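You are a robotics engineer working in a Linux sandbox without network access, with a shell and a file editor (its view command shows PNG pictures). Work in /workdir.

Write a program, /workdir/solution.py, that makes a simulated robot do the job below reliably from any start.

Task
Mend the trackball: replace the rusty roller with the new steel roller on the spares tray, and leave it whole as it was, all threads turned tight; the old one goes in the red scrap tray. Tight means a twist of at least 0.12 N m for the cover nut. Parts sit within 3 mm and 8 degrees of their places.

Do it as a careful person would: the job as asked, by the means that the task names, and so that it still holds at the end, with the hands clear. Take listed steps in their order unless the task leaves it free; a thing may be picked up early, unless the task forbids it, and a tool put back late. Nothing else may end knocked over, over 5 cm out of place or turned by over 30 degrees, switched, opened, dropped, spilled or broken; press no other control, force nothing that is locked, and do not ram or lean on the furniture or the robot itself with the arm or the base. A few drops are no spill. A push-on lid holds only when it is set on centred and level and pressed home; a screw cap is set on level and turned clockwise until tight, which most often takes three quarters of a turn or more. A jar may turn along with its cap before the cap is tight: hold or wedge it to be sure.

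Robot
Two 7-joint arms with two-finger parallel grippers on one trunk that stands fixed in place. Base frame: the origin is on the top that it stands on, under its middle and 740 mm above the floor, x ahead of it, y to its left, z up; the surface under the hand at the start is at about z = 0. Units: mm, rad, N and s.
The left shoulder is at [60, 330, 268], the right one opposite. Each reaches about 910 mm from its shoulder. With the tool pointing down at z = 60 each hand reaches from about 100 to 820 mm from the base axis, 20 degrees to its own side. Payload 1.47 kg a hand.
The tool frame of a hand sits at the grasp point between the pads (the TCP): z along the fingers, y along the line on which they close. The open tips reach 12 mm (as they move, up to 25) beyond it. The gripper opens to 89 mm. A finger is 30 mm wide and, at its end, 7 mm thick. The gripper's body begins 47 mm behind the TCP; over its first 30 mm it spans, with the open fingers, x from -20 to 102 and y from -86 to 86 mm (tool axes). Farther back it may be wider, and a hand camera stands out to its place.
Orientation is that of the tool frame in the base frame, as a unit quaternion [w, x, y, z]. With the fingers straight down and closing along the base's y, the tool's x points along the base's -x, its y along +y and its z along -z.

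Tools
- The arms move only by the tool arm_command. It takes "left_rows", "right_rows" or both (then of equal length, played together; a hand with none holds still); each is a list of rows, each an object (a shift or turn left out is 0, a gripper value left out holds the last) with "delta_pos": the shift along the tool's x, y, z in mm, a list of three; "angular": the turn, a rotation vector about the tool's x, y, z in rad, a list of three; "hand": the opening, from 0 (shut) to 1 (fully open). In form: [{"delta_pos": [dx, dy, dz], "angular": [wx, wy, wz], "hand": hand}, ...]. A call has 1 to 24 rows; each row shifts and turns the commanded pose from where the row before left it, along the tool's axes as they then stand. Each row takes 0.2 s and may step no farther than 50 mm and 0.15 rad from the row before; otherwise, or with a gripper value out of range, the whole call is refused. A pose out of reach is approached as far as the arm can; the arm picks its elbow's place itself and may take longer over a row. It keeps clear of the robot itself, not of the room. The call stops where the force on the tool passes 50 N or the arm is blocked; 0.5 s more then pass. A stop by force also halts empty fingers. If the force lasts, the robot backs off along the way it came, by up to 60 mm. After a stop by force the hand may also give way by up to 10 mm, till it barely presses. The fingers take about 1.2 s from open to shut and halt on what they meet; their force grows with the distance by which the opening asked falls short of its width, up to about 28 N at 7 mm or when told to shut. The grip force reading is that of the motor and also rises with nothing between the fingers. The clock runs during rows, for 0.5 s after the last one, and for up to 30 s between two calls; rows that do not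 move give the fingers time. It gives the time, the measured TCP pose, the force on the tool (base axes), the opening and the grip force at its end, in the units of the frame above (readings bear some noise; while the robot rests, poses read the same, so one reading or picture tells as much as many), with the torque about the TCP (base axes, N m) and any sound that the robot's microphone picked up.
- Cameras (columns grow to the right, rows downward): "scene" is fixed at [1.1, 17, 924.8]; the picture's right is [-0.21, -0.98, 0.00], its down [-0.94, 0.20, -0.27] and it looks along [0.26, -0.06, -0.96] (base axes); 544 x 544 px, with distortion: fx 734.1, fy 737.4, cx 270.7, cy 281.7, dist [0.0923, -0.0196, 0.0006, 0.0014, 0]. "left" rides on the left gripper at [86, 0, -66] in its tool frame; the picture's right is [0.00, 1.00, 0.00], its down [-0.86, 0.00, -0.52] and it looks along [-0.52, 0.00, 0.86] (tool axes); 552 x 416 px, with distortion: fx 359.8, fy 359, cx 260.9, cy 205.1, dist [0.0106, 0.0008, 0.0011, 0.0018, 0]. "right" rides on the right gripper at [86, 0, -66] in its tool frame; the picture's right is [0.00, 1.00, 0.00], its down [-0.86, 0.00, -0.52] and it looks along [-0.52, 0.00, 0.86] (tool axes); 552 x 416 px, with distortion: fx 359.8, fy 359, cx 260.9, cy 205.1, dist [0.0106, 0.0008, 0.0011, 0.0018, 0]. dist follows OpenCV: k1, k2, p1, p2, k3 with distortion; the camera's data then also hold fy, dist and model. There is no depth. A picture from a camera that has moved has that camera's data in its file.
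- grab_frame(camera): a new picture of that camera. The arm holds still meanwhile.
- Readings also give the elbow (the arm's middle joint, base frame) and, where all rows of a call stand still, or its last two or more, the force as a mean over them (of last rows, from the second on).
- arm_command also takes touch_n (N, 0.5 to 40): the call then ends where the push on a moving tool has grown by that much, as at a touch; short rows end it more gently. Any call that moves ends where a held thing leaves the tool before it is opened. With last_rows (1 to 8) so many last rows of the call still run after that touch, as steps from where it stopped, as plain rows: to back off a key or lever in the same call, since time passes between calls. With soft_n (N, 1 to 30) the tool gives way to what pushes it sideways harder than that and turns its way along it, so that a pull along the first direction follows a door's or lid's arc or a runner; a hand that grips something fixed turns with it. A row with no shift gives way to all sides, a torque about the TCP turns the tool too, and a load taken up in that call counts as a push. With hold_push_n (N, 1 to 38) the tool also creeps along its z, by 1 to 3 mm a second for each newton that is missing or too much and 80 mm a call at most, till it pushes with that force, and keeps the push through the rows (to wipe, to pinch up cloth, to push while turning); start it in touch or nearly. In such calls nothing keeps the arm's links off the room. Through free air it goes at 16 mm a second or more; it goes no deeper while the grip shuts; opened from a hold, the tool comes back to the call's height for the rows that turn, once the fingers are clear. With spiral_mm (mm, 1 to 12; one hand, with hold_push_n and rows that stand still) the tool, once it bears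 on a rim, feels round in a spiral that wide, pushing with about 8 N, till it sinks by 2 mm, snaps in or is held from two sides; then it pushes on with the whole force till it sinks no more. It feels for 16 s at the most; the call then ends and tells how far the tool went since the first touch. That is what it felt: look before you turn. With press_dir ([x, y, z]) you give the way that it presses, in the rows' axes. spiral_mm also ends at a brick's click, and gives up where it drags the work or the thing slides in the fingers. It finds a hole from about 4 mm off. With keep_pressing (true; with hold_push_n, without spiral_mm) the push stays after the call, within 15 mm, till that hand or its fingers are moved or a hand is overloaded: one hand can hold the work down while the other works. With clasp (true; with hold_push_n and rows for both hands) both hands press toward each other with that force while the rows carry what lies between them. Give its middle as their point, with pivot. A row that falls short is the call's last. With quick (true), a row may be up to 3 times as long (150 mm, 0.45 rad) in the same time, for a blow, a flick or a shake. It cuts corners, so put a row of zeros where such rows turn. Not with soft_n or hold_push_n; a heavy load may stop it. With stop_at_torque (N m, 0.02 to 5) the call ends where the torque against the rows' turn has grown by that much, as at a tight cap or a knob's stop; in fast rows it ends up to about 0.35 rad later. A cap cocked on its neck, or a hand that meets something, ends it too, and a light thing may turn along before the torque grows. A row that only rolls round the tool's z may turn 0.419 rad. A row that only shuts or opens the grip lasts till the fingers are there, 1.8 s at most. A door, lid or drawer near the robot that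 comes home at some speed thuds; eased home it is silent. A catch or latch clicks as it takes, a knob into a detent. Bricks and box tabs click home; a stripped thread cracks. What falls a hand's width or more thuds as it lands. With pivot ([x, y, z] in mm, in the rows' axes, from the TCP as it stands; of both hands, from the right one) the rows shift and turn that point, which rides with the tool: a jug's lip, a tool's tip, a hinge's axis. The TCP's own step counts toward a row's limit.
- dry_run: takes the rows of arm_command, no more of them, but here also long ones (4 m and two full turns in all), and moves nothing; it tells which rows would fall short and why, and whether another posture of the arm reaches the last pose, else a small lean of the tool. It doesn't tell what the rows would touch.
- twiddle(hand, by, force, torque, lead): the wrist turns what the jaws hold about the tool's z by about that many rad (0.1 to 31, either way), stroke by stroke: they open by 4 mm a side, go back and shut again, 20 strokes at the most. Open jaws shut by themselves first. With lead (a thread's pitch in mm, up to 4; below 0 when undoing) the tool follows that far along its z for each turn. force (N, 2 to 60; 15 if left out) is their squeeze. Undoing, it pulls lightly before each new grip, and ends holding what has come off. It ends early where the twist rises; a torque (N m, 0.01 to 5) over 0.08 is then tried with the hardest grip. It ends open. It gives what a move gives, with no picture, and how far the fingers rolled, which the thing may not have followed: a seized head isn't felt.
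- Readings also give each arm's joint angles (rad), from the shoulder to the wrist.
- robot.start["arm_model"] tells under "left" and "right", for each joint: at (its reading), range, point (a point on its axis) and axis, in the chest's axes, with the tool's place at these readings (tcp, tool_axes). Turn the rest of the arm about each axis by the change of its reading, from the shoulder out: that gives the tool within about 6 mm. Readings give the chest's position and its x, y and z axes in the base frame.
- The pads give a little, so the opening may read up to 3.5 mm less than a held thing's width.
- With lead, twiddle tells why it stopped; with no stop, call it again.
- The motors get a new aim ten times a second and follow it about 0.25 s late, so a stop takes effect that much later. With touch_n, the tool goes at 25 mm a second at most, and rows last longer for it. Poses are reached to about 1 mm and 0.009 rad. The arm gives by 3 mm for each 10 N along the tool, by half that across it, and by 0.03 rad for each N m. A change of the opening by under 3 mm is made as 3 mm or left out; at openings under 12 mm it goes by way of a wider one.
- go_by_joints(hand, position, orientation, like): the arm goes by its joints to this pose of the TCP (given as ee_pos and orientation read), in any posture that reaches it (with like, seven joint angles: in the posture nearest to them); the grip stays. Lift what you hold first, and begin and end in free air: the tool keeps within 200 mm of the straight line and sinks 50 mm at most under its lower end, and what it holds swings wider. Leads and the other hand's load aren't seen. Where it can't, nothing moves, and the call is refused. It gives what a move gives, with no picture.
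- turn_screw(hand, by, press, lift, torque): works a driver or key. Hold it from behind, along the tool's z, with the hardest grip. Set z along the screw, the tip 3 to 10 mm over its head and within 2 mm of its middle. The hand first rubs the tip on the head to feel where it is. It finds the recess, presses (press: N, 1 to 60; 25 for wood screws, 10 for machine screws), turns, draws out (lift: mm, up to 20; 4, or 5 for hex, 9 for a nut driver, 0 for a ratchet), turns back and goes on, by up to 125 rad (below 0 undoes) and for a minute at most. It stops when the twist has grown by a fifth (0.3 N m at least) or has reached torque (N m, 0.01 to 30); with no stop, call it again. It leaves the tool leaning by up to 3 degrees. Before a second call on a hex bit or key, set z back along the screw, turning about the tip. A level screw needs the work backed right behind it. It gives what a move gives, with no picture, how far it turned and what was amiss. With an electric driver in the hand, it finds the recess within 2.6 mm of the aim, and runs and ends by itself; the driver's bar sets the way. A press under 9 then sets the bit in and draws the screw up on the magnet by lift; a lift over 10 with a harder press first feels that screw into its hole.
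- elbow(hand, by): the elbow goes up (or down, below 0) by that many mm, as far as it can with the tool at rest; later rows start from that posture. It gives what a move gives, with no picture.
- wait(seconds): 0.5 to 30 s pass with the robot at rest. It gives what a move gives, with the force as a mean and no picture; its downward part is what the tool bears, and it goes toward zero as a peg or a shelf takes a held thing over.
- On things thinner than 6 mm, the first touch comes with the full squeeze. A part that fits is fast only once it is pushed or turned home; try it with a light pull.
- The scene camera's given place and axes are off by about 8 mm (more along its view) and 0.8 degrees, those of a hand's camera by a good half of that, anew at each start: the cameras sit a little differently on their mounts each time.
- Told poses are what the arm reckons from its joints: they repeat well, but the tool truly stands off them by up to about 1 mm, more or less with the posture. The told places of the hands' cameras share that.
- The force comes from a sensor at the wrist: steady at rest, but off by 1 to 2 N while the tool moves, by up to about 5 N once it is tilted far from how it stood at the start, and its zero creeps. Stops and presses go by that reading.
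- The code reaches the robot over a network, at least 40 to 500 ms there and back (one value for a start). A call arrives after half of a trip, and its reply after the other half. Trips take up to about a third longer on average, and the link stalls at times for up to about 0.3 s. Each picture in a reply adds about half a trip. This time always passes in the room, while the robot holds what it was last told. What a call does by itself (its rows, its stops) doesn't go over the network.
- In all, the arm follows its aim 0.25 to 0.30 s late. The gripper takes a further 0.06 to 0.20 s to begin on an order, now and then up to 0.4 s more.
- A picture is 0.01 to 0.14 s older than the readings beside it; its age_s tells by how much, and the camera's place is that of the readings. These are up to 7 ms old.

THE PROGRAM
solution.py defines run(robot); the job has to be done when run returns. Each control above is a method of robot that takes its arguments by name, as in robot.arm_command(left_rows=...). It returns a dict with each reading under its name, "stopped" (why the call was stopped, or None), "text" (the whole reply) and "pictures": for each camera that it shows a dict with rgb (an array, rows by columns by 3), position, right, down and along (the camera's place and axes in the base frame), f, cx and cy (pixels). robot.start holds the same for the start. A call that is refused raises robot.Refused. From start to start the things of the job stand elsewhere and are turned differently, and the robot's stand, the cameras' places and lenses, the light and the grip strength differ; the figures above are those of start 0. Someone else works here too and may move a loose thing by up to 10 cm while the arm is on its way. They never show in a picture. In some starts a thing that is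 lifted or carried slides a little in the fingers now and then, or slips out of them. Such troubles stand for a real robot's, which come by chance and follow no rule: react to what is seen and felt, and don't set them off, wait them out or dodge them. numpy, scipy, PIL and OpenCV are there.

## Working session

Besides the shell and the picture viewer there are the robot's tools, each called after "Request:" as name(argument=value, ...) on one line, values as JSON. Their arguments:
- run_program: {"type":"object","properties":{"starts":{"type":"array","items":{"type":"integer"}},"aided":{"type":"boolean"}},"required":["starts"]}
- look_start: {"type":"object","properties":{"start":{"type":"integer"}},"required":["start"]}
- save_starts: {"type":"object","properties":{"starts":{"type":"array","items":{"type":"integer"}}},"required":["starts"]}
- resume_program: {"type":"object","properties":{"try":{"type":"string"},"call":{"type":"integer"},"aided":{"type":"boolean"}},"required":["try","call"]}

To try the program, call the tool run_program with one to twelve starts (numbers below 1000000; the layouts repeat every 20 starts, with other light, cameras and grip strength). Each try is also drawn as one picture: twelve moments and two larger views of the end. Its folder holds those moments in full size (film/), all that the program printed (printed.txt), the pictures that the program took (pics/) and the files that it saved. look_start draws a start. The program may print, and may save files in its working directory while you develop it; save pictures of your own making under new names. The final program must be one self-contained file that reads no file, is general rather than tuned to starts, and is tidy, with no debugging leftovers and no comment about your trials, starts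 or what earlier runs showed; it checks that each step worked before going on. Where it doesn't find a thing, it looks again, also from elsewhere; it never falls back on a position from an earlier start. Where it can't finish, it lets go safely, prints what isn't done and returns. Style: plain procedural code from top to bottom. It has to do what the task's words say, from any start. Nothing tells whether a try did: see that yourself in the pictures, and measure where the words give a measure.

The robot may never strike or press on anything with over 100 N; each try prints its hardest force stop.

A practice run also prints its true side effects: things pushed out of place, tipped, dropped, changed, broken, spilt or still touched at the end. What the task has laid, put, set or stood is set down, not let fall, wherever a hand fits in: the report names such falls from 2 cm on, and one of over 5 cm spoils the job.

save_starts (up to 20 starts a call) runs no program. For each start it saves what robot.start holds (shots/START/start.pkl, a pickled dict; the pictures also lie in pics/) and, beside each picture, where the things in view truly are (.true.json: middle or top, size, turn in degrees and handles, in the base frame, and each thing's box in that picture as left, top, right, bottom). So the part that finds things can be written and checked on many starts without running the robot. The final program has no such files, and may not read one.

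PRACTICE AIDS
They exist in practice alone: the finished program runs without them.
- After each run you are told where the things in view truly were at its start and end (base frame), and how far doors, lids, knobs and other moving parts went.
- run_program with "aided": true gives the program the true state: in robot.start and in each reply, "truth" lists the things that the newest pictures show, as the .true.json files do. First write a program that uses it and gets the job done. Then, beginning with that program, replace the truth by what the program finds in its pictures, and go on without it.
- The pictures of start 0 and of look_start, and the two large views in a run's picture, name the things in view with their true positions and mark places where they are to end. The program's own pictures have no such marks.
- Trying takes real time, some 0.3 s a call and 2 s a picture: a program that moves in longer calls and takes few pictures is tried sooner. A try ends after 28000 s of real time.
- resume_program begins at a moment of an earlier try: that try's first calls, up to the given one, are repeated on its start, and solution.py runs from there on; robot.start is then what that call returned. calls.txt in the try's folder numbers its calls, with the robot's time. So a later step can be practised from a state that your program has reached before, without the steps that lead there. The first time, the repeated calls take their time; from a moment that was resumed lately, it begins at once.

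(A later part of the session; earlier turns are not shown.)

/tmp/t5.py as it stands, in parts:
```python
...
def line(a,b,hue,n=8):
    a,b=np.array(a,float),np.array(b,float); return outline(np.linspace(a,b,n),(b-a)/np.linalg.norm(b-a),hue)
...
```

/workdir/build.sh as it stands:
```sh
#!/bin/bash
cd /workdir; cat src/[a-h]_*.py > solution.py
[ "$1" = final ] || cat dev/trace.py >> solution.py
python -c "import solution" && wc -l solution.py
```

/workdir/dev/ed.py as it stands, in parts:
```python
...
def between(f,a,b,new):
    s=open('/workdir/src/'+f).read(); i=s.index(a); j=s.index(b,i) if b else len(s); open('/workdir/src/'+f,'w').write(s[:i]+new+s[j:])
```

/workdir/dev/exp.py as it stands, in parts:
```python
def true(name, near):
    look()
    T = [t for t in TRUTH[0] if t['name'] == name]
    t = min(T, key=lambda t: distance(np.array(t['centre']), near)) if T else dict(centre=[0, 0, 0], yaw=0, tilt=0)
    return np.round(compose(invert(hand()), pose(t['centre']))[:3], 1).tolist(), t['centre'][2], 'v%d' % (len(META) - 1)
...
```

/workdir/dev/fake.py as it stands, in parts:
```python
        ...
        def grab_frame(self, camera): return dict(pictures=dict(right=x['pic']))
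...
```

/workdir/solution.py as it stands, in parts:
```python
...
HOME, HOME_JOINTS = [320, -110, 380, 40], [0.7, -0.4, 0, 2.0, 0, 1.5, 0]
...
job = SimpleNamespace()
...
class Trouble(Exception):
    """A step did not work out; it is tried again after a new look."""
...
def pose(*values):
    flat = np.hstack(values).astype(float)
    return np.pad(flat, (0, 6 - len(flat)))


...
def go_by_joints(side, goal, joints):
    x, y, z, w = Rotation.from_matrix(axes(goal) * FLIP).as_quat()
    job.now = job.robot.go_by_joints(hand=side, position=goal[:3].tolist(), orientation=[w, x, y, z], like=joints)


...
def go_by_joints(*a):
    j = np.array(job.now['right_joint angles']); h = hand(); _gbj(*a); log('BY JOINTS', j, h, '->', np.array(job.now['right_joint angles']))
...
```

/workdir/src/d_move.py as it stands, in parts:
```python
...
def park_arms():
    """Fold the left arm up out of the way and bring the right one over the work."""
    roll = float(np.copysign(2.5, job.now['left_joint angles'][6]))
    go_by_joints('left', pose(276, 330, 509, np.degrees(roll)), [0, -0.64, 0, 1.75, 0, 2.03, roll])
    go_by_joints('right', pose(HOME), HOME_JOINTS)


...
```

View /tmp/a.png

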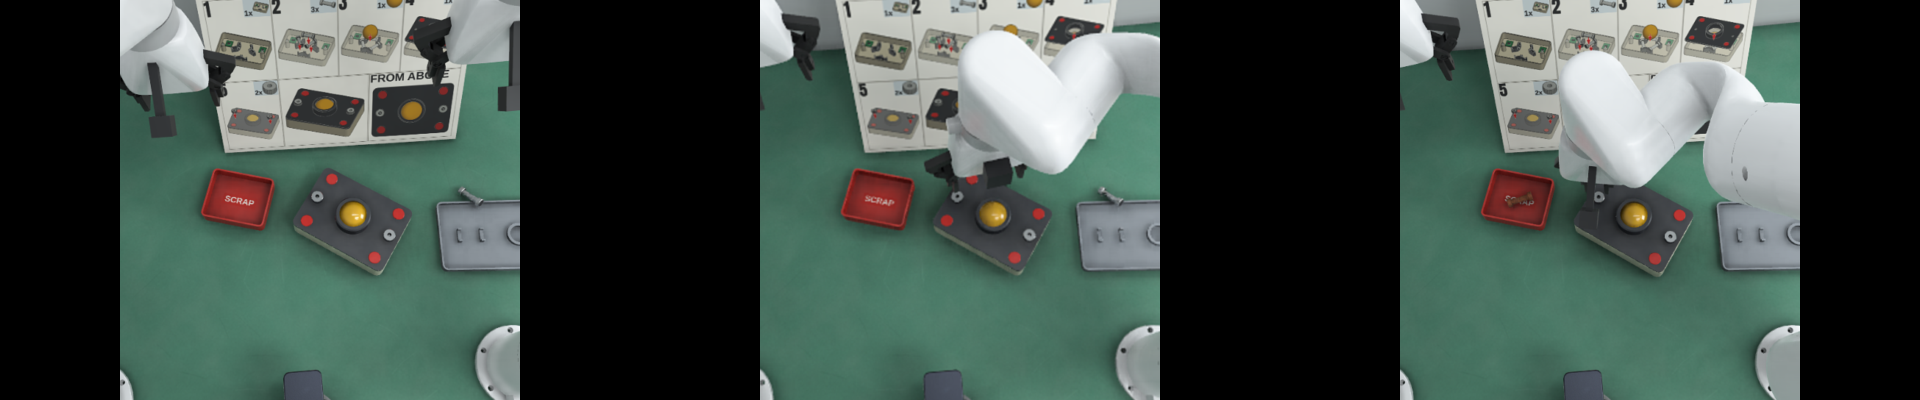

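```bash
cd /workdir/runs; grep -H "forearm\|blocked" */log.txt | cut -c1-330; python - <<'E'
import pickle,numpy as np
np.set_printoptions(precision=2,suppress=True,linewidth=200)
for s in range(20):
    d=pickle.load(open(f'/workdir/shots/{s}/start.pkl','rb'))
    print(s,np.array(d['left_ee_pos']),np.array(d['left_joint angles']),np.array(d['left_elbow']), np.array(d['right_ee_pos']))
d=pickle.load(open(f'/workdir/shots/5/start.pkl','rb'))
print(d['arm_model']['left'])
E
grep -n -A4 "def park_arms" 017_start25/solution.py 021_start5/solution.py 023_start5/solution.py 026_start5/solution.py 028_start25/solution.py | cut -c1-220; for d in 015_start5 017_start25 018_start25 021_start5 023_start5 026_start5 028_start25; do echo $d; head -4 $d/calls.txt; done
```

```text
023_start10/log.txt:1810.0    CALL 936 stopped in row 4 (right hand): the arm was blocked (forearm on something outside); the commanded pose is now the measured one [] False [ 414.  -192.7   41.    40.7  -74.4   -0.7] [-1.9, 2.1, -1.0] 19.6
023_start10/log.txt:1813.5    CALL 939 stopped in row 1 (right hand): the arm was blocked; the commanded pose is now the measured one [] False [ 411.  -188.3   45.    40.5  -74.6    0.4] [-2.0, 2.1, -0.6] 88.9
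023_start10/log.txt:1896.3    CALL 979 stopped in row 8 (right hand): the arm was blocked (forearm on something outside); the commanded pose is now the measured one [] False [ 384.9 -313.3   74.6   42.4  -74.7   -2. ] [-1.9, 2.4, -0.6] 88.9
023_start10/log.txt:1898.7    CALL 981 stopped in row 4 (right hand): the arm was blocked (forearm on something outside); the commanded pose is now the measured one [] False [ 385.4 -313.1   60.5   42.6  -74.3   -2.3] [-1.9, 2.4, -0.3] 88.9
023_start10/log.txt:1900.8    CALL 983 stopped in row 3 (right hand): the arm was blocked (forearm on something outside); the commanded pose is now the measured one [] False [ 385.4 -313.1   60.1   44.8  -74.2   -4.4] [-1.8, 2.4, -0.3] 88.9
023_start10/log.txt:1903.0    CALL 985 stopped in row 3 (right hand): the arm was blocked (forearm on something outside); the commanded pose is now the measured one [] False [ 384.7 -312.3   60.2   45.   -74.2   -4.5] [-2.0, 2.3, -0.2] 88.9
023_start10/log.txt:1905.2    CALL 987 stopped in row 3 (right hand): the arm was blocked (forearm on something outside); the commanded pose is now the measured one [] False [ 384.4 -311.6   59.8   44.5  -74.1   -3.9] [-1.8, 2.5, -0.3] 88.9
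023_start10/log.txt:1907.4    CALL 989 stopped in row 4 (right hand): the arm was blocked (forearm on something outside); the commanded pose is now the measured one [] False [ 386.2 -313.3   59.7   46.2  -74.1   -5.9] [-2.0, 2.3, -0.6] 88.9
023_start10/log.txt:1909.6    CALL 991 stopped in row 4 (right hand): the arm was blocked (forearm on something outside); the commanded pose is now the measured one [] False [ 385.6 -312.7   59.8   46.   -74.1   -5.6] [-1.9, 2.5, -0.5] 88.9
023_start10/log.txt:1911.8    CALL 993 stopped in row 4 (right hand): the arm was blocked (forearm on something outside); the commanded pose is now the measured one [] False [ 384.5 -311.1   60.1   44.9  -74.2   -4.2] [-1.8, 2.4, -0.6] 88.9
023_start10/log.txt:1913.9    CALL 995 stopped in row 3 (right hand): the arm was blocked (forearm on something outside); the commanded pose is now the measured one [] False [ 384.1 -310.1   60.1   44.7  -74.2   -3.9] [-1.9, 2.3, -0.4] 88.9
023_start10/log.txt:1916.2    CALL 997 stopped in row 4 (right hand): the arm was blocked (forearm on something outside); the commanded pose is now the measured one [] False [ 384.4 -311.3   60.5   45.3  -74.2   -4.7] [-1.9, 2.4, -0.5] 88.9
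023_start4/log.txt: 670.7    CALL 316 stopped in row 11 (right hand): the arm was blocked (forearm on something outside); the commanded pose is now the measured one [] False [374.1  15.   85.1  35.  -78.1   5.8] [-2.1, -2.8, 0.5] 19.2
023_start4/log.txt: 673.8    CALL 318 stopped in row 4 (right hand): the arm was blocked (forearm on something outside); the commanded pose is now the measured one [] False [373.4  16.2  75.1  36.6 -78.5   3.8] [-2.1, -3.1, 0.5] 19.2
023_start4/log.txt: 676.6    CALL 320 stopped in row 3 (right hand): the arm was blocked (forearm on something outside); the commanded pose is now the measured one [] False [372.6  17.7  75.2  36.2 -78.4   4.5] [-2.2, -2.9, 0.6] 19.2
023_start4/log.txt: 679.6    CALL 322 stopped in row 4 (right hand): the arm was blocked (forearm on something outside); the commanded pose is now the measured one [] False [372.5  18.2  77.   34.5 -78.7   6.2] [-2.2, -3.2, 0.2] 19.2
023_start4/log.txt: 682.4    CALL 324 stopped in row 4 (right hand): the arm was blocked (forearm on something outside); the commanded pose is now the measured one [] False [372.6  17.8  77.2  34.5 -78.7   6.2] [-2.2, -3.0, 0.2] 19.2
023_start4/log.txt: 685.2    CALL 326 stopped in row 4 (right hand): the arm was blocked (forearm on something outside); the commanded pose is now the measured one [] False [372.6  17.4  77.1  35.  -78.6   5.4] [-2.0, -3.4, 0.0] 19.2
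028_start25/log.txt:   3.3  CALL 2 stopped (left hand): the arm was blocked (forearm on something outside); the commanded pose is now the measured one [] False [ 393.3 -243.4  332.3  180.1   -0.     0.1] [-0.3, 0.0, 0.1] 88.8
0 [379.4  96.3 310.5] [ 0.76 -0.28 -0.12  2.09 -0.03  1.33 -2.48] [ 41.  357.  564.1] [ 337.9 -197.9  353.3]
1 [530.1  74.9 272.6] [ 0.17  0.21  0.36  1.67 -0.08  1.28 -2.59] [164.  293.  543.9] [ 418.7 -349.9  271.2]
2 [462.5   0.8 307.7] [ 0.51  0.14  0.19  1.64 -0.03  1.36 -2.44] [136.1 275.7 551. ] [ 426.6 -331.8  294.8]
3 [377.2 102.9 353.3] [ 0.76 -0.3  -0.11  1.98 -0.03  1.45 -2.49] [ 38.  359.1 563. ] [ 417.1 -200.6  301.7]
4 [422.7 189.5 269.2] [ 0.44 -0.29 -0.06  2.22 -0.02  1.21 -2.75] [ 30.  347.9 564.1] [ 376.3 -110.5  349.2]
5 [450.7 107.1 272.2] [ 0.49 -0.09  0.03  2.01  0.    1.22 -2.63] [ 82.  315.9 564.9] [ 430.3 -316.2  259.2]
6 [446.1 122.6 252.6] [ 0.51 -0.12 -0.02  2.1  -0.    1.16 -2.65] [ 75.  322.1 565.1] [ 388.9 -249.8  341.4]
7 [389.6  40.5 337.8] [ 0.71 -0.14  0.01  1.87  0.    1.4  -2.42] [ 69.  322.1 564.8] [ 380.9 -262.7  292.6]
8 [462.9 -12.9 327.8] [ 0.6   0.18  0.12  1.54 -0.02  1.43 -2.42] [141.1 267.  547.1] [ 367.5 -333.3  330.5]
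9 [499.4 106.7 257.4] [ 0.15  0.06  0.33  1.89 -0.02  1.2  -2.65] [125. 303. 557.] [ 419.7 -194.5  304.6]
10 [422.6 188.5 276.1] [ 0.81 -0.32 -0.38  2.2  -0.13  1.24 -2.65] [ 42.  377.1 561. ] [ 431.2 -168.2  256.4]
11 [397.2 478.5 339.1] [-0.99 -0.42  0.46  2.09  0.18  1.44  2.55] [ 36.9 252.  554. ] [462.9 -23.6 289.8]
12 [362.3 475.5 320.2] [-0.7  -0.5   0.2   2.24  0.1   1.4   2.6 ] [ -5.9 261.  550.1] [461.7  30.6 275.9]
13 [390.1  35.9 289.4] [ 0.56 -0.12  0.15  2.    0.02  1.26 -2.43] [ 67.8 314.9 565.1] [ 331.5 -399.5  349. ]
14 [518.1   9.6 315. ] [ 0.27  0.31  0.42  1.42 -0.13  1.44 -2.45] [183.9 273.2 531.8] [ 435.6 -369.9  258.3]
15 [502.   95.2 263.8] [ 0.16  0.09  0.34  1.84 -0.03  1.22 -2.63] [130.9 300.9 555.9] [ 419.6 -329.9  286. ]
16 [390.3  34.  282.5] [ 0.64 -0.12  0.09  2.01  0.01  1.25 -2.42] [ 71. 316. 565.] [ 362.  -288.2  329.3]
17 [462.2 -20.8 313.6] [ 0.56  0.19  0.18  1.56 -0.04  1.39 -2.4 ] [145.8 265.1 546. ] [ 397.7 -429.   339.5]
18 [368.1 133.7 345.3] [ 0.69 -0.38 -0.1   2.08 -0.04  1.44 -2.54] [ 15.9 373.  559.1] [ 377.9 -267.   307.3]
19 [459.7  52.3 256.9] [ 0.48  0.04  0.12  1.91 -0.01  1.19 -2.53] [113.  294.1 558.8] [ 443.7 -364.3  300.6]
{'at': [0.48939, -0.08936, 0.02793, 2.01254, 0.00314, 1.21981, -2.6269], 'range': [[-3.05433, 3.05433], [-2.02458, 2.05949], [-3.05433, 3.05433], [-0.05236, 3.15905], [-3.05433, 3.05433], [-1.65806, 3.10669], [-3.05433, 3.05433]], 'point': [[60.0, 330.0, 0.0], [60.0, 330.0, 0.0], [36.9, 342.3, 291.9], [82.4, 316.4, 296.5], [385.1, 144.4, 251.0], [385.1, 144.4, 251.0], [451.1, 106.9, 153.9]], 'axis': [[0.0, 0.0, -1.0], [0.4701, 0.8826, 0.0], [0.0787, -0.0419, -0.996], [0.4944, 0.8693, 0.0025], [-0.8162, 0.4632, 0.3452], [0.4934, 0.8698, -0.0005], [0.0015, -0.0003, 1.0]], 'slides': [False, False, False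, False, False, False, False], 'tcp': [450.8, 107.0, 4.1], 'tool_axes': [[-1.0, 0.0013, 0.0015], [0.0013, 1.0, 0.0003], [-0.0015, 0.0003, -1.0]]}
017_start25/solution.py:195:def park_arms():
017_start25/solution.py-196-    """Fold the left arm up out of the way and bring the right one over the work."""
017_start25/solution.py-197-    for side, goal, joints in (('left', pose(351, 330, 470, 0), [0, -0.5, 0, 1.8, 0, 1.84, 0]),
017_start25/solution.py-198-                               ('right', pose(337, -97, 320, 40), [0.7, -0.4, 0, 2.2, 0, 1.34, 0])):
017_start25/solution.py-199-        if side == 'left':
--
021_start5/solution.py:336:def park_arms():
021_start5/solution.py-337-    """Fold the left arm up out of the way and bring the right one over the work."""
021_start5/solution.py-338-    roll = float(np.copysign(2.5, job.now['left_joint angles'][6]))
021_start5/solution.py-339-    for side, goal, joints in (
021_start5/solution.py-340-            ('left', pose(276, 330, 509, np.degrees(roll)), [0, -0.64, 0, 1.75, 0, 2.03, roll]),
--
023_start5/solution.py:361:def park_arms():
023_start5/solution.py-362-    """Fold the left arm up out of the way and bring the right one over the work."""
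023_start5/solution.py-363-    roll = float(np.copysign(2.5, job.now['left_joint angles'][6]))
023_start5/solution.py-364-    for side, goal, joints in (
023_start5/solution.py-365-            ('left', pose(276, 330, 509, np.degrees(roll)), [0, -0.64, 0, 1.75, 0, 2.03, roll]),
--
026_start5/solution.py:362:def park_arms():
026_start5/solution.py-363-    """Fold the left arm up out of the way and bring the right one over the work."""
026_start5/solution.py-364-    roll = float(np.copysign(2.5, job.now['left_joint angles'][6]))
026_start5/solution.py-365-    for side, goal, joints in (
026_start5/solution.py-366-            ('left', pose(276, 330, 509, np.degrees(roll)), [0, -0.64, 0, 1.75, 0, 2.03, roll]),
--
028_start25/solution.py:356:def park_arms():
028_start25/solution.py-357-    """Fold the left arm up out of the way and bring the right one over the work."""
028_start25/solution.py-358-    roll = float(np.copysign(2.5, job.now['left_joint angles'][6]))
028_start25/solution.py-359-    go_by_joints('left', pose(276, 330, 509, np.degrees(roll)), [0, -0.64, 0, 1.75, 0, 2.03, roll])
028_start25/solution.py-360-    go_by_joints('right', pose(HOME), HOME_JOINTS)
015_start5
1 1.6 s go_by_joints
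2 5.4 s go_by_joints
3 7.0 s arm_command
4 7.3 s grab_frame
017_start25
1 1.3 s go_by_joints
2 5.1 s go_by_joints
3 5.4 s dry_run
4 8.3 s arm_command
018_start25
1 2.3 s go_by_joints
2 6.0 s go_by_joints
3 6.4 s dry_run
4 9.0 s arm_command
021_start5
1 0.9 s arm_command
2 3.6 s go_by_joints
3 7.4 s go_by_joints
4 8.5 s arm_command
023_start5
1 0.9 s arm_command
2 3.6 s go_by_joints
3 7.4 s go_by_joints
4 8.4 s arm_command
026_start5
1 0.9 s arm_command
2 3.6 s go_by_joints
3 7.4 s go_by_joints
4 8.4 s arm_command
028_start25
1 0.9 s arm_command
2 3.3 s go_by_joints
3 7.1 s go_by_joints
4 8.2 s arm_command
```

```bash
cd /workdir; cat dev/exp.py | head -30; ./build.sh final; cat >> solution.py <<'E'

def run(robot):
    np.set_printoptions(precision=2, suppress=True, linewidth=200)
    job.robot, job.now = robot, robot.start
    def show(): print(np.array(job.now['left_ee_pos']), np.array(job.now['left_joint angles']), np.array(job.now['left_elbow']), job.now['left_wrist_force'], job.now.get('stopped'))
    show()
    roll = float(np.copysign(2.5, job.now['left_joint angles'][6]))
    go_by_joints('left', pose(276, 330, 509, np.degrees(roll)), [0, -0.64, 0, 1.75, 0, 2.03, roll])
    show()
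    if job.now['stopped']:
        print(job.now['text'])
        robot.grab_frame(camera='scene'); robot.grab_frame(camera='left')
E
```

```text
def true(name, near):
    look()
    T = [t for t in TRUTH[0] if t['name'] == name]
    t = min(T, key=lambda t: distance(np.array(t['centre']), near)) if T else dict(centre=[0, 0, 0], yaw=0, tilt=0)
    return np.round(compose(invert(hand()), pose(t['centre']))[:3], 1).tolist(), t['centre'][2], 'v%d' % (len(META) - 1)
def exp_roller():
    for k in range(12):
        take(NEW)
        for j in range(4):
            if gap() < 12: break
            refit(look())
            here = hand(); jaws(21); move(compose(here, pose(job.grasp[0] if j < 2 else (0.5, -1.0)[j - 2], 0, 0))); jaws(0)
            job.grasp = pose(0, 0, -21)
            log('REGRIP', j, gap(), compose(invert(here), hand())[:3])
        g = gap(); here = hand()
        refit(look())
        move(raised(here, 20)); sink(here, 4, 2); here = hand()
        wide = (23, 34, 44)[k % 3]
        jaws(wide)
        b = true('steel roller', here)
        move(raised(hand(), 15), 15)
        c = true('steel roller', here)
        log('REL', g, gap(), b, c)
        if c[1] > 10:
            move(here); jaws(60); move(raised(hand(), 15), 15); log('WIDER', true('steel roller', here))
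        job.held = None; let_go(); NEW.sure = examine(NEW, NEW.pose)
def _run(robot):
    job.robot, job.now = robot, robot.start
1254 solution.py
```

Request:
run_program(starts=[25,5], aided=true)

```text
start 25: the program ran to its end; ended at 3 s after 3 calls; force stops 0; side effects: none; picture: runs/029_start25/film.png
truly, at the start (base frame, mm): trackball case middle [314.0, -99.0, 22.0], turned -124.0 degrees; steel roller middle [342.0, -307.0, 15.0], turned 39.0 degrees; ball middle [314.0, -99.0, 41.0], turned -124.0 degrees; trackball cover middle [314.0, -99.0, 46.0], turned -124.0 degrees; cover nut middle [352.0, -43.0, 44.0], turned -124.0 degrees; cover nut middle [275.0, -155.0, 44.0], turned -124.0 degrees; red scrap tray top [373.0, 94.0, 4.0], turned 73.0 degrees; scrap tray middle [373.0, 94.0, 12.0], turned -107.0 degrees; leaflet middle [559.0, -95.0, 133.0], turned -91.0 degrees; spares tray middle [272.0, -339.0, 8.0], turned -93.0 degrees
truly, at the end (base frame, mm): trackball case middle [314.0, -99.0, 22.0], turned -124.0 degrees; steel roller middle [342.0, -307.0, 15.0], turned 39.0 degrees; ball middle [314.0, -99.0, 41.0], turned -124.0 degrees; trackball cover middle [314.0, -99.0, 46.0], turned -124.0 degrees; cover nut middle [352.0, -43.0, 44.0], turned -124.0 degrees; cover nut middle [275.0, -155.0, 44.0], turned -124.0 degrees; red scrap tray top [373.0, 94.0, 4.0], turned 73.0 degrees; scrap tray middle [373.0, 94.0, 12.0], turned -107.0 degrees; leaflet middle [559.0, -95.0, 133.0], turned -91.0 degrees; spares tray middle [272.0, -339.0, 8.0], turned -93.0 degrees
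[442.4 135.2 245. ] [ 1.23 -0.19 -0.71  2.15 -0.14  1.15 -2.56] [ 86.  356.9 563.1] [0.0, -0.2, -0.1] None
[441.4 187.2 305.9] [ 0.98 -0.29 -0.56  2.06 -0.12  1.33 -2.53] [ 61. 379. 562.] [-0.1, 0.4, -0.1] stopped (left hand): the arm was blocked (forearm on something outside); the commanded pose is now the measured one
time_s: 1.5
left_ee_pos: [441.4, 187.2, 305.9]
left_orientation: [-0.009, -0.07, 0.997, -0.014]
left_wrist_force: [-0.1, 0.4, -0.1]
left_wrist_torque: [-0.06, -0.01, 0.0]
left_finger_gap: 88.8
left_finger_force: 0.0
left_joint angles: [0.979, -0.288, -0.559, 2.065, -0.12, 1.328, -2.534]
left_elbow: [61.0, 379.0, 562.0]
right_ee_pos: [393.4, -243.0, 332.3]
right_orientation: [0.0, -0.001, 1.0, -0.001]
right_wrist_force: [-0.4, -0.4, -0.3]
right_wrist_torque: [0.06, -0.06, -0.01]
right_finger_gap: 88.8
right_finger_force: 0.0
right_joint angles: [1.312, -0.696, -0.74, 2.15, -0.449, 1.548, -2.431]
right_elbow: [54.0, -492.0, 517.9]
the left forearm leant on something, up to 46 N
chest position: [-0.0, -0.2, 268.0]
chest axes: [[1.0, 0.0, 0.0], [0.0, 1.0, 0.0001], [0.0, -0.0001, 1.0]]
hardest press of base, trunk or arm so far: 33 N
stops so far: 1
stopped (left hand): the arm was blocked (forearm on something outside); the commanded pose is now the measured one

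start 5: the program ran to its end; ended at 3 s after 1 calls; force stops 0; side effects: none; picture: runs/029_start5/film.png
truly, at the start (base frame, mm): trackball case middle [314.0, -99.0, 22.0], turned -125.0 degrees; steel roller middle [342.0, -308.0, 15.0], turned 39.0 degrees; ball middle [314.0, -99.0, 41.0], turned -125.0 degrees; trackball cover middle [314.0, -99.0, 46.0], turned -125.0 degrees; cover nut middle [352.0, -43.0, 44.0], turned -125.0 degrees; cover nut middle [275.0, -155.0, 44.0], turned -125.0 degrees; red scrap tray top [373.0, 94.0, 4.0], turned 73.0 degrees; scrap tray middle [373.0, 94.0, 12.0], turned -107.0 degrees; leaflet middle [559.0, -95.0, 133.0], turned -91.0 degrees; spares tray middle [272.0, -339.0, 8.0], turned -93.0 degrees
truly, at the end (base frame, mm): trackball case middle [314.0, -99.0, 22.0], turned -125.0 degrees; steel roller middle [342.0, -308.0, 15.0], turned 39.0 degrees; ball middle [314.0, -99.0, 41.0], turned -125.0 degrees; trackball cover middle [314.0, -99.0, 46.0], turned -125.0 degrees; cover nut middle [352.0, -43.0, 44.0], turned -125.0 degrees; cover nut middle [275.0, -155.0, 44.0], turned -125.0 degrees; red scrap tray top [373.0, 94.0, 4.0], turned 73.0 degrees; spares tray middle [272.0, -339.0, 8.0], turned -93.0 degrees; leaflet middle [559.0, -95.0, 133.0], turned -91.0 degrees
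[450.7 107.1 272.2] [ 0.49 -0.09  0.03  2.01  0.    1.22 -2.63] [ 82.  315.9 564.9] [-0.2, -0.2, 0.0] None
[276.1 330.2 509.3] [ 0.04 -0.64 -0.02  1.75 -0.01  2.03 -2.48] [-71.8 337.1 535. ] [-0.1, 0.0, -0.3] None
```

View /workdir/runs/029_start25/film.png

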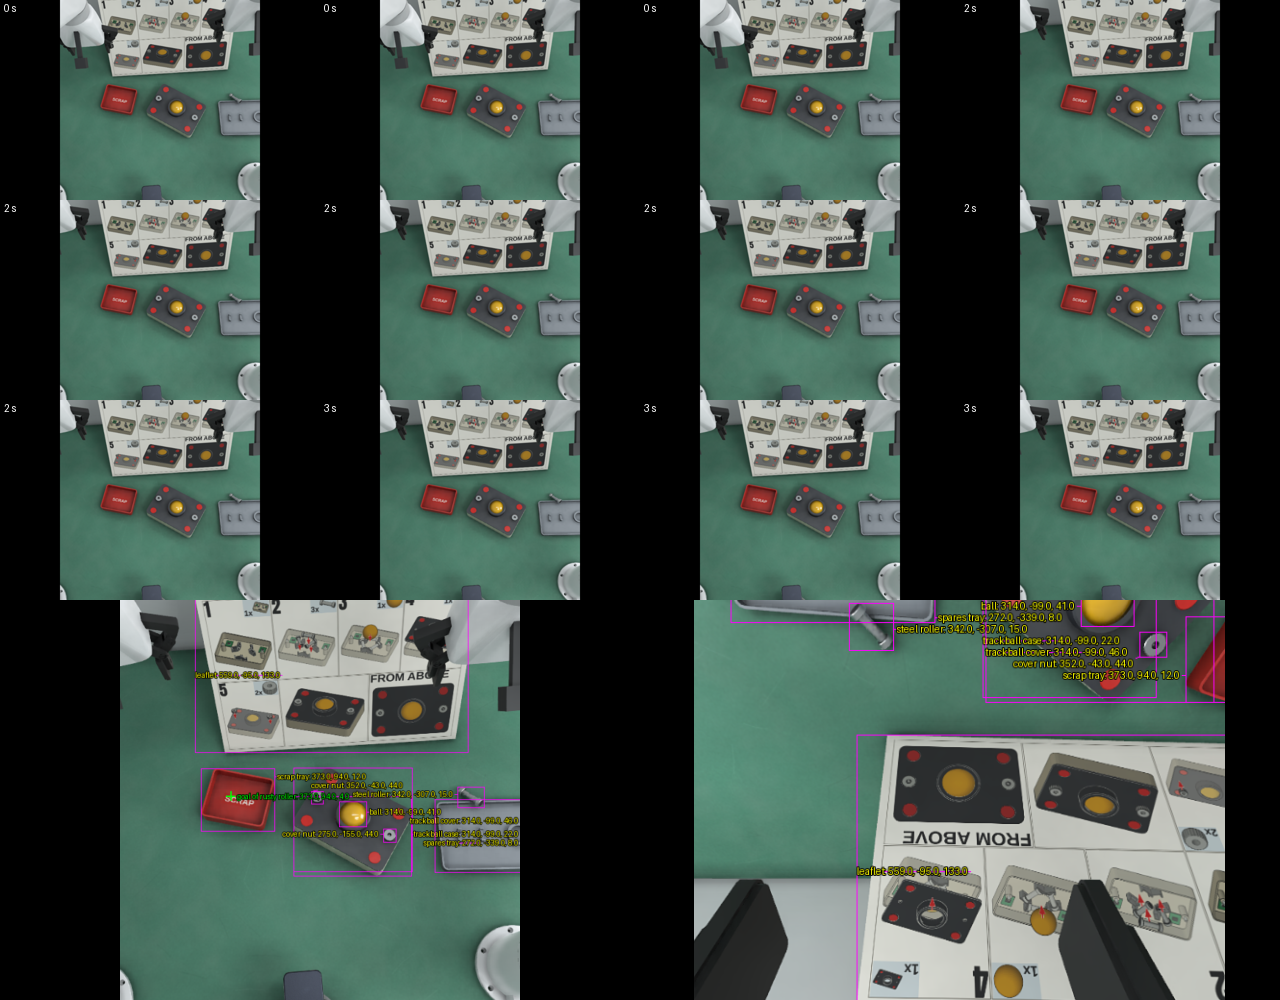

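```bash
cd /workdir/runs/029_start25; ls pics; python -c "
from PIL import Image,ImageOps
import glob
a=[Image.open(n) for n in sorted(glob.glob('pics/*.png'))]
w=sum(i.width for i in a);h=max(i.height for i in a)
o=Image.new('RGB',(w,h));x=0
for i in a:o.paste(i,(x,0));x+=i.width
o.save('/tmp/a.png');print(o.size)"
```

```text
000_left.json
000_left.png
000_right.json
000_right.png
000_scene.json
000_scene.png
002_scene.json
002_scene.png
003_left.json
003_left.png
(2744, 544)
```

View /tmp/a.png

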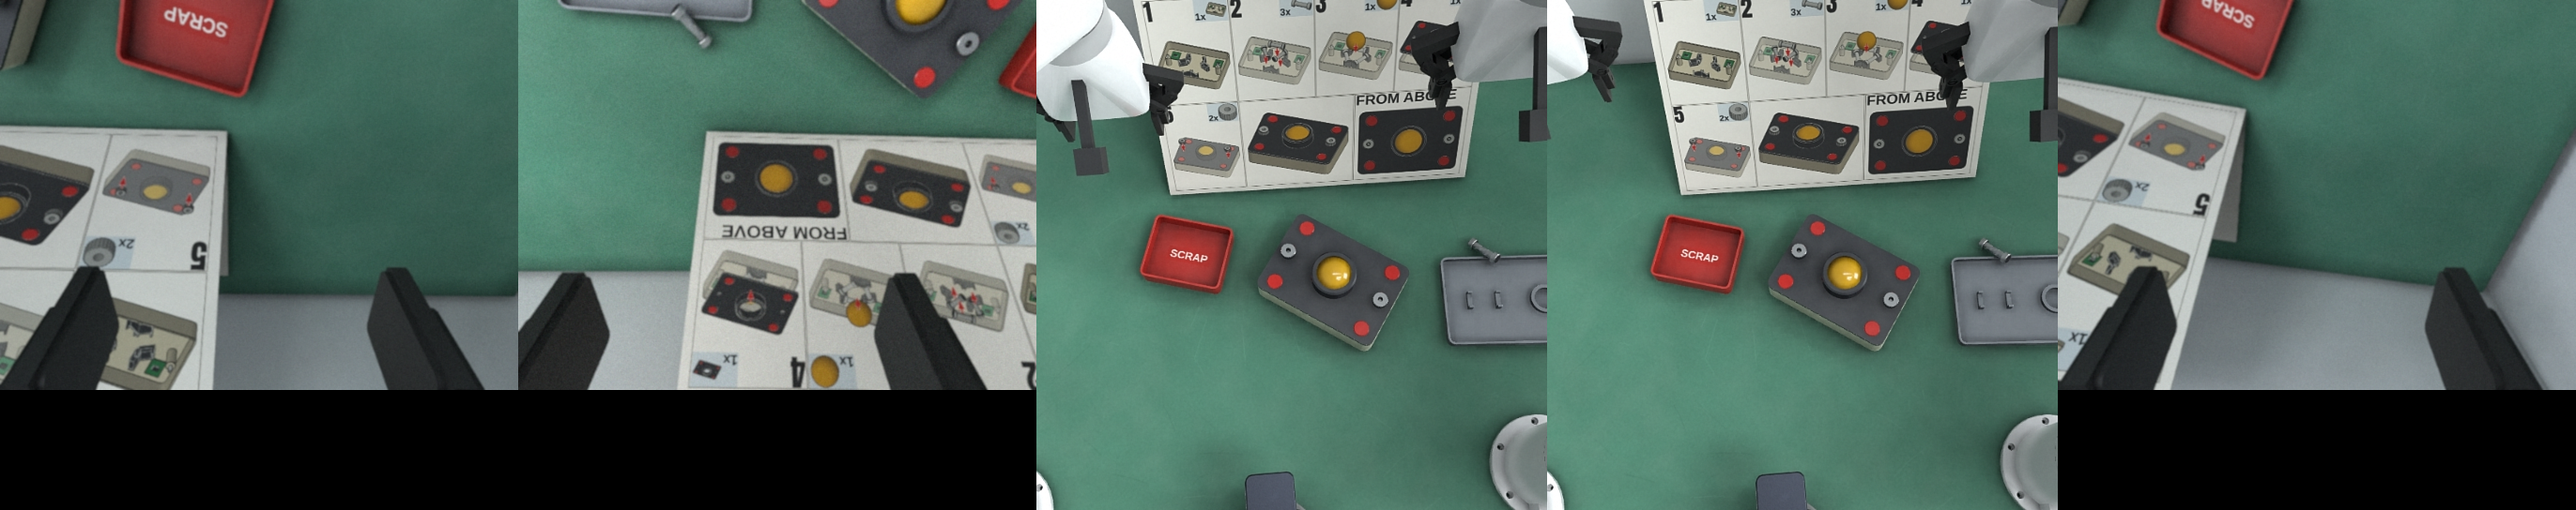

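```bash
cd /workdir/runs/029_start25; cat pics/003_left.json; python - <<'E'
import json,numpy as np,cv2
d=json.load(open('pics/003_left.json'))
im=cv2.imread('pics/003_left.png')
def ground(u,v,z=0):
    r=np.array(d['along'])+np.array(d['right'])*(u-d['cx'])/d['f']+np.array(d['down'])*(v-d['cy'])/d['fy']
    p=np.array(d['position']);return p+r*(z-p[2])/r[2]
g=(im[...,1].astype(int)>1.15*im[...,2])
for v in (160,200,240,280):
    u=np.flatnonzero(g[v])[-1];print(u,v,ground(u,v))
for u in (250,300,350):
    v=np.flatnonzero(g[:,u])[-1];print(u,v,ground(u,v))
E
grep -rn -i "wall" /workdir/dev/*.py /workdir/old/* 2>/dev/null | head
```

```text
{"position": [356.8, 175.6, 374.2], "right": [-0.1396, 0.9899, -0.0252], "down": [0.8558, 0.1334, 0.4997], "along": [0.498, 0.0482, -0.8659], "f": 359.8, "cx": 260.9, "cy": 205.1, "fy": 359.0, "dist": [0.0106, 0.0008, 0.0011, 0.0018, 0], "model": "radial", "age_s": 0.03}538 160 [468.48795228 488.91082215   0.        ]
515 200 [5.19474992e+02 4.88722104e+02 5.68434189e-14]
493 240 [577.27808973 489.71621313   0.        ]
470 280 [643.81426556 489.55909419   0.        ]
250 286 [702.43365599 199.60394091   0.        ]
300 292 [ 7.02124743e+02  2.69722927e+02 -5.68434189e-14]
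350 299 [703.66260795 341.25505187   0.        ]
```

```bash
cd /workdir; python - <<'E'
import json,numpy as np,cv2,glob
np.set_printoptions(precision=0,suppress=True,linewidth=200)
tiles=[]
for s in range(20):
    X,Y=np.mgrid[900:-100:-5,900:-900:-5]
    P=np.dstack([X,Y,0*X]).astype(float)
    out=np.zeros((*X.shape,3),np.uint8)
    for cam in ('scene','left','right'):
        f=glob.glob(f'shots/{s}/pics/*{cam}.json')[0]
        d=json.load(open(f));im=cv2.imread(f[:-4]+'png')
        q=(P-d['position'])@np.array([d['right'],d['down'],d['along']]).T
        u=d['cx']+d['f']*q[...,0]/np.maximum(q[...,2],1);v=d['cy']+d['fy']*q[...,1]/np.maximum(q[...,2],1)
        w=cv2.remap(im,np.float32(u),np.float32(v),cv2.INTER_LINEAR)
        g=(w[...,1]>1.15*w[...,2].astype(float))
        og=(out[...,1]>1.15*out[...,2].astype(float))
        m=(w.sum(-1)>0)&(g|~og)
        out[m]=w[m]
    for y in (500,330,-330,-500,-700): cv2.line(out,((900-y)//5,0),((900-y)//5,8),(0,255,255),1)
    cv2.putText(out,str(s),(5,190),0,0.6,(255,255,255),1)
    tiles.append(out)
    g=(out[...,1]>1.15*out[...,2].astype(float))&(out[...,1]>1.1*out[...,0].astype(float))
    g=cv2.erode(np.uint8(g),np.ones((3,3)))>0
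    T=json.load(open(glob.glob(f'shots/{s}/pics/*scene.true.json')[0]))
    T=T if isinstance(T,list) else T.get('things',T)
    L=[t for t in T if t['name']=='leaflet']
    print(s,'xmax',X[g].max(),'y',Y[g].min(),Y[g].max(),L[0].get('centre') if L else None)
cv2.imwrite('/tmp/a.png',np.vstack([np.hstack(tiles[i:i+5]) for i in range(0,20,5)]))
E
```

```text
0 xmax 710 y -595 475 [506.0, -133.0, 133.0]
1 xmax 700 y -685 405 [560.0, -81.0, 133.0]
2 xmax 775 y -680 385 [556.0, -125.0, 133.0]
3 xmax 700 y -535 545 [514.0, -33.0, 133.0]
4 xmax 835 y -505 515 [553.0, -59.0, 133.0]
5 xmax 810 y -640 465 [559.0, -95.0, 133.0]
6 xmax 880 y -640 505 [558.0, -105.0, 133.0]
7 xmax 645 y -605 450 [488.0, -85.0, 133.0]
8 xmax 700 y -725 435 [539.0, -145.0, 133.0]
9 xmax 785 y -745 440 [564.0, -106.0, 133.0]
10 xmax 880 y -675 530 [565.0, -41.0, 133.0]
11 xmax 775 y -610 590 [552.0, -22.0, 133.0]
12 xmax 710 y -420 580 [535.0, 10.0, 133.0]
13 xmax 625 y -720 395 [456.0, -132.0, 133.0]
14 xmax 710 y -685 490 [535.0, -152.0, 133.0]
15 xmax 705 y -675 430 [537.0, -119.0, 133.0]
16 xmax 865 y -725 430 [568.0, -144.0, 133.0]
17 xmax 725 y -700 490 [571.0, -137.0, 133.0]
18 xmax 810 y -635 480 [569.0, -148.0, 133.0]
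19 xmax 800 y -710 445 [552.0, -84.0, 133.0]
```

View /tmp/a.png

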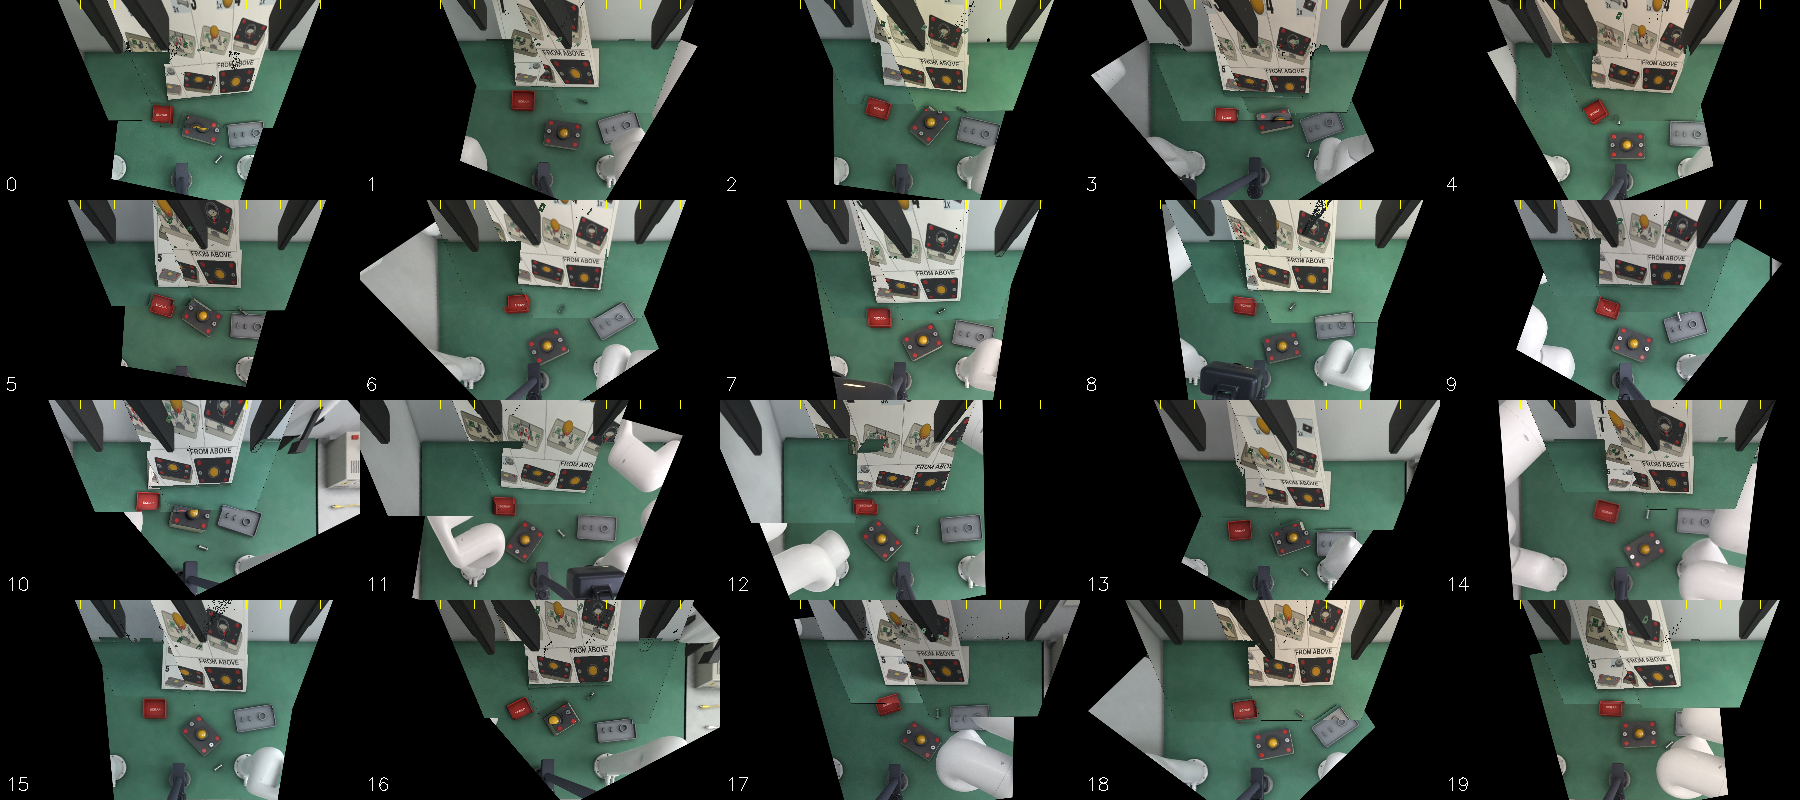

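```bash
cd /workdir; cat > /tmp/fk.py <<'E'
import pickle,numpy as np
from scipy.spatial.transform import Rotation as R
np.set_printoptions(precision=2,suppress=True,linewidth=200)
d=pickle.load(open('/workdir/shots/5/start.pkl','rb'));M=d['arm_model']['left']
P=np.array(M['point']);A=np.array(M['axis']);A/=np.linalg.norm(A,axis=1)[:,None]
def fk(j):
    p=P.copy();a=A.copy();t=np.array(M['tcp']);T=np.array(M['tool_axes'])
    for i in range(7):
        r=R.from_rotvec(a[i]*(j[i]-M['at'][i])).as_matrix()
        p[i+1:]=(p[i+1:]-p[i])@r.T+p[i];a[i+1:]=a[i+1:]@r.T;t=r@(t-p[i])+p[i];T=T@r.T
    return p+[0,0,268],a,t+[0,0,268],T
def ext(j):
    p,a,t,T=fk(j)
    return (p[3]+85*a[3])[1]+35
if __name__=='__main__':
    print(ext([0.979, -0.288, -0.559, 2.065, -0.12, 1.328, -2.534]),ext([1.23,-0.19,-0.71,2.15,-0.14,1.15,-2.56]),ext([0.04,-0.64,-0.02,1.75,0,2.03,-2.5]))
    S=[pickle.load(open(f'/workdir/shots/{s}/start.pkl','rb'))['left_joint angles'] for s in range(20)]+[[1.23,-0.19,-0.71,2.15,-0.14,1.15,-2.56]]
    old=np.array([0.04,-0.64,-0.02,1.75,0,2.03,0])
    mid=np.array([0.3,0,0,1.5,0,1.64,0]);fin=np.array([-0.3,-0.64,0.3,1.75,0.18,2.0,0])
    for q in (old,mid,fin):
        p,a,t,T=fk(q);print(q,t,T[2],T[0],p[3],ext(q))
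    for j in S:
        j=np.array(j)
        print(j,'%.0f old %.0f new %.0f'%(ext(j),max(ext(q) for q in np.linspace(j,old,30)),max(ext(q) for q in np.vstack([np.linspace(j,mid,30),np.linspace(mid,fin,30)]))))
E
python /tmp/fk.py
```

```text
490.2434751991599 464.55378360777786 456.3291045044207
[ 0.04 -0.64 -0.02  1.75  0.    2.03  0.  ] [276.01 327.68 509.34] [ 0.   -0.01 -1.  ] [ 1.   -0.02  0.  ] [-72.69 336.36 534.37] 456.3291045044207
[0.3  0.   0.   1.5  0.   1.64 0.  ] [504.4  192.52 415.81] [ 0. -0. -1.] [ 0.96 -0.3   0.  ] [110.19 314.47 560.98] 430.6731549516292
[-0.3  -0.64  0.3   1.75  0.18  2.    0.  ] [291.46 255.04 498.72] [ 0.    0.01 -1.  ] [ 1.   -0.02  0.  ] [-64.1  275.35 532.97] 393.88201687006585
[ 0.76 -0.28 -0.12  2.09 -0.03  1.33 -2.48] 459 old 481 new 459
[ 0.17  0.21  0.36  1.67 -0.08  1.28 -2.59] 401 old 456 new 444
[ 0.51  0.14  0.19  1.64 -0.03  1.36 -2.44] 376 old 460 new 444
[ 0.76 -0.3  -0.11  1.98 -0.03  1.45 -2.49] 462 old 482 new 462
[ 0.44 -0.29 -0.06  2.22 -0.02  1.21 -2.75] 462 old 470 new 462
[ 0.49 -0.09  0.03  2.01  0.    1.22 -2.63] 425 old 464 new 444
[ 0.51 -0.12 -0.02  2.1  -0.    1.16 -2.65] 432 old 466 new 444
[ 0.71 -0.14  0.01  1.87  0.    1.4  -2.42] 420 old 470 new 444
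[ 0.6   0.18  0.12  1.54 -0.02  1.43 -2.42] 366 old 462 new 444
[ 0.15  0.06  0.33  1.89 -0.02  1.2  -2.65] 413 old 456 new 444
[ 0.81 -0.32 -0.38  2.2  -0.13  1.24 -2.65] 488 old 497 new 488
[-0.99 -0.42  0.46  2.09  0.18  1.44  2.55] 358 old 456 new 444
[-0.7  -0.5   0.2   2.24  0.1   1.4   2.6 ] 369 old 456 new 447
[ 0.56 -0.12  0.15  2.    0.02  1.26 -2.43] 414 old 464 new 444
[ 0.27  0.31  0.42  1.42 -0.13  1.44 -2.45] 374 old 456 new 444
[ 0.16  0.09  0.34  1.84 -0.03  1.22 -2.63] 410 old 456 new 444
[ 0.64 -0.12  0.09  2.01  0.01  1.25 -2.42] 414 old 467 new 444
[ 0.56  0.19  0.18  1.56 -0.04  1.39 -2.4 ] 363 old 460 new 444
[ 0.69 -0.38 -0.1   2.08 -0.04  1.44 -2.54] 478 old 486 new 478
[ 0.48  0.04  0.12  1.91 -0.01  1.19 -2.53] 399 old 461 new 444
[ 1.23 -0.19 -0.71  2.15 -0.14  1.15 -2.56] 465 old 504 new 465
```

```bash
cd /workdir; cat > /tmp/fk2.py <<'E'
import sys;sys.path.insert(0,'/tmp')
from fk import *
from scipy.optimize import least_squares
def ik(j1,t0,yaw=0):
    def f(x):
        p,a,t,T=fk([j1,*x]);return np.hstack([t-t0,300*T[2,:2],300*(T[0,1]-np.sin(yaw))])
    r=least_squares(f,[-0.4,0.1,1.7,0,1.9,0]);return np.array([j1,*r.x])
mid=ik(0.3,[460,200,430]);fin=ik(-0.3,[276,330,509])
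print(mid,ext(mid),fin,ext(fin))
rng=np.random.default_rng(0)
w=0
for k in range(500):
    j1=rng.uniform(-1.1,1.4);j=np.array([j1,rng.uniform(-.5,.35),rng.uniform(-.55,.75)-j1,rng.uniform(1.5,2.25),0,1.3,0])
    m=max(ext(q) for q in np.vstack([np.linspace(j,mid,20),np.linspace(mid,fin,20)]))
    w=max(w,m-max(ext(j),450))
print(w, max(ext(q) for q in np.linspace(mid,fin,20)))
E
python /tmp/fk2.py
```

```text
[ 0.3  -0.14  0.01  1.61  0.    1.67  0.31] 441.8569153179507 [-0.3  -0.65  0.13  1.75  0.09  2.04 -0.16] 401.3171633315957
7.45990718780422 450.3457296048579
```

```bash
cd /workdir; cat >> /tmp/fk2.py <<'E'
for j1,t in ((0,[460,200,430]),(-0.3,[460,200,430]),(0,[470,200,400]),(-0.3,[470,200,400])):
    mid=ik(j1,t)
    rng=np.random.default_rng(0);w=[]
    for k in range(400):
        j1=rng.uniform(-1.1,1.4);j=np.array([j1,rng.uniform(-.5,.35),rng.uniform(-.55,.75)-j1,rng.uniform(1.5,2.25),0,1.3,0])
        m=max(ext(q) for q in np.linspace(j,mid,20))
        w.append((m-max(ext(j),455),m,j[:3]))
    print(mid,ext(mid),max(ext(q) for q in np.linspace(mid,fin,20)),max(w,key=lambda x:x[0]))
E
python /tmp/fk2.py
```

```text
[ 0.3  -0.14  0.01  1.61  0.    1.67  0.31] 441.8569153179507 [-0.3  -0.65  0.13  1.75  0.09  2.04 -0.16] 401.3171633315957
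7.45990718780422 450.3457296048579
[ 0.   -0.15  0.28  1.61  0.04  1.67  0.28] 432.3298089822777 434.21406421685856 (np.float64(5.672591485063208), np.float64(460.6725914850632), array([ 1.05,  0.03, -1.34]))
[-0.3  -0.17  0.54  1.61  0.08  1.67  0.24] 420.7171167590475 420.7171167590475 (np.float64(6.70490672959761), np.float64(461.7049067295976), array([ 1.05,  0.03, -1.34]))
[ 0.   -0.14  0.28  1.69  0.04  1.58  0.27] 432.4757510558817 434.37259870413084 (np.float64(5.483620921205613), np.float64(460.4836209212056), array([ 1.05,  0.03, -1.34]))
[-0.3  -0.16  0.54  1.69  0.08  1.59  0.24] 420.8574379579875 420.8574379579875 (np.float64(6.4501740115742905), np.float64(461.4501740115743), array([ 1.05,  0.03, -1.34]))
```

```bash
cd /workdir; cp -r src src_v3; python - <<'E'
exec(open('/workdir/dev/ed.py').read())
import inspect
print(open('/workdir/dev/ed.py').read())
E
```

```text
def sub(f,a,b):
    s=open('/workdir/src/'+f).read(); assert a in s,(f,a); open('/workdir/src/'+f,'w').write(s.replace(a,b))
def between(f,a,b,new):
    s=open('/workdir/src/'+f).read(); i=s.index(a); j=s.index(b,i) if b else len(s); open('/workdir/src/'+f,'w').write(s[:i]+new+s[j:])
```

```bash
cd /workdir; python - <<'E'
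exec(open('/workdir/dev/ed.py').read())
between('d_move.py','def park_arms','def unwind','''def park_arms():
    """Fold the left arm away, its elbow kept off the side wall, and bring the right one over the work."""
    roll = float(np.copysign(2.5, job.now['left_joint angles'][6]))
    go_by_joints('left', pose(460, 200, 430, np.degrees(roll)), [0, -0.15, 0.28, 1.6, 0, 1.67, roll])
    go_by_joints('left', pose(276, 330, 509, np.degrees(roll)), [-0.3, -0.65, 0.13, 1.75, 0.1, 2.04, roll])
    if job.now['left_ee_pos'][1] < 180:
        raise Trouble('the left arm is in the way')
    go_by_joints('right', pose(HOME), HOME_JOINTS)


''')
E
./build.sh final; cat >> solution.py <<'E'

def run(robot):
    np.set_printoptions(precision=2, suppress=True, linewidth=200)
    job.robot, job.now = robot, robot.start
    global go_by_joints
    f = go_by_joints
    def show(): print(np.array(job.now['left_ee_pos']), np.array(job.now['left_joint angles']), job.now.get('stopped'), [l for l in job.now.get('text', '').split('\n') if 'lean' in l or 'press' in l])
    def go_by_joints(*a): f(*a); show()
    show()
    park_arms()
E
```

```text
1257 solution.py
```

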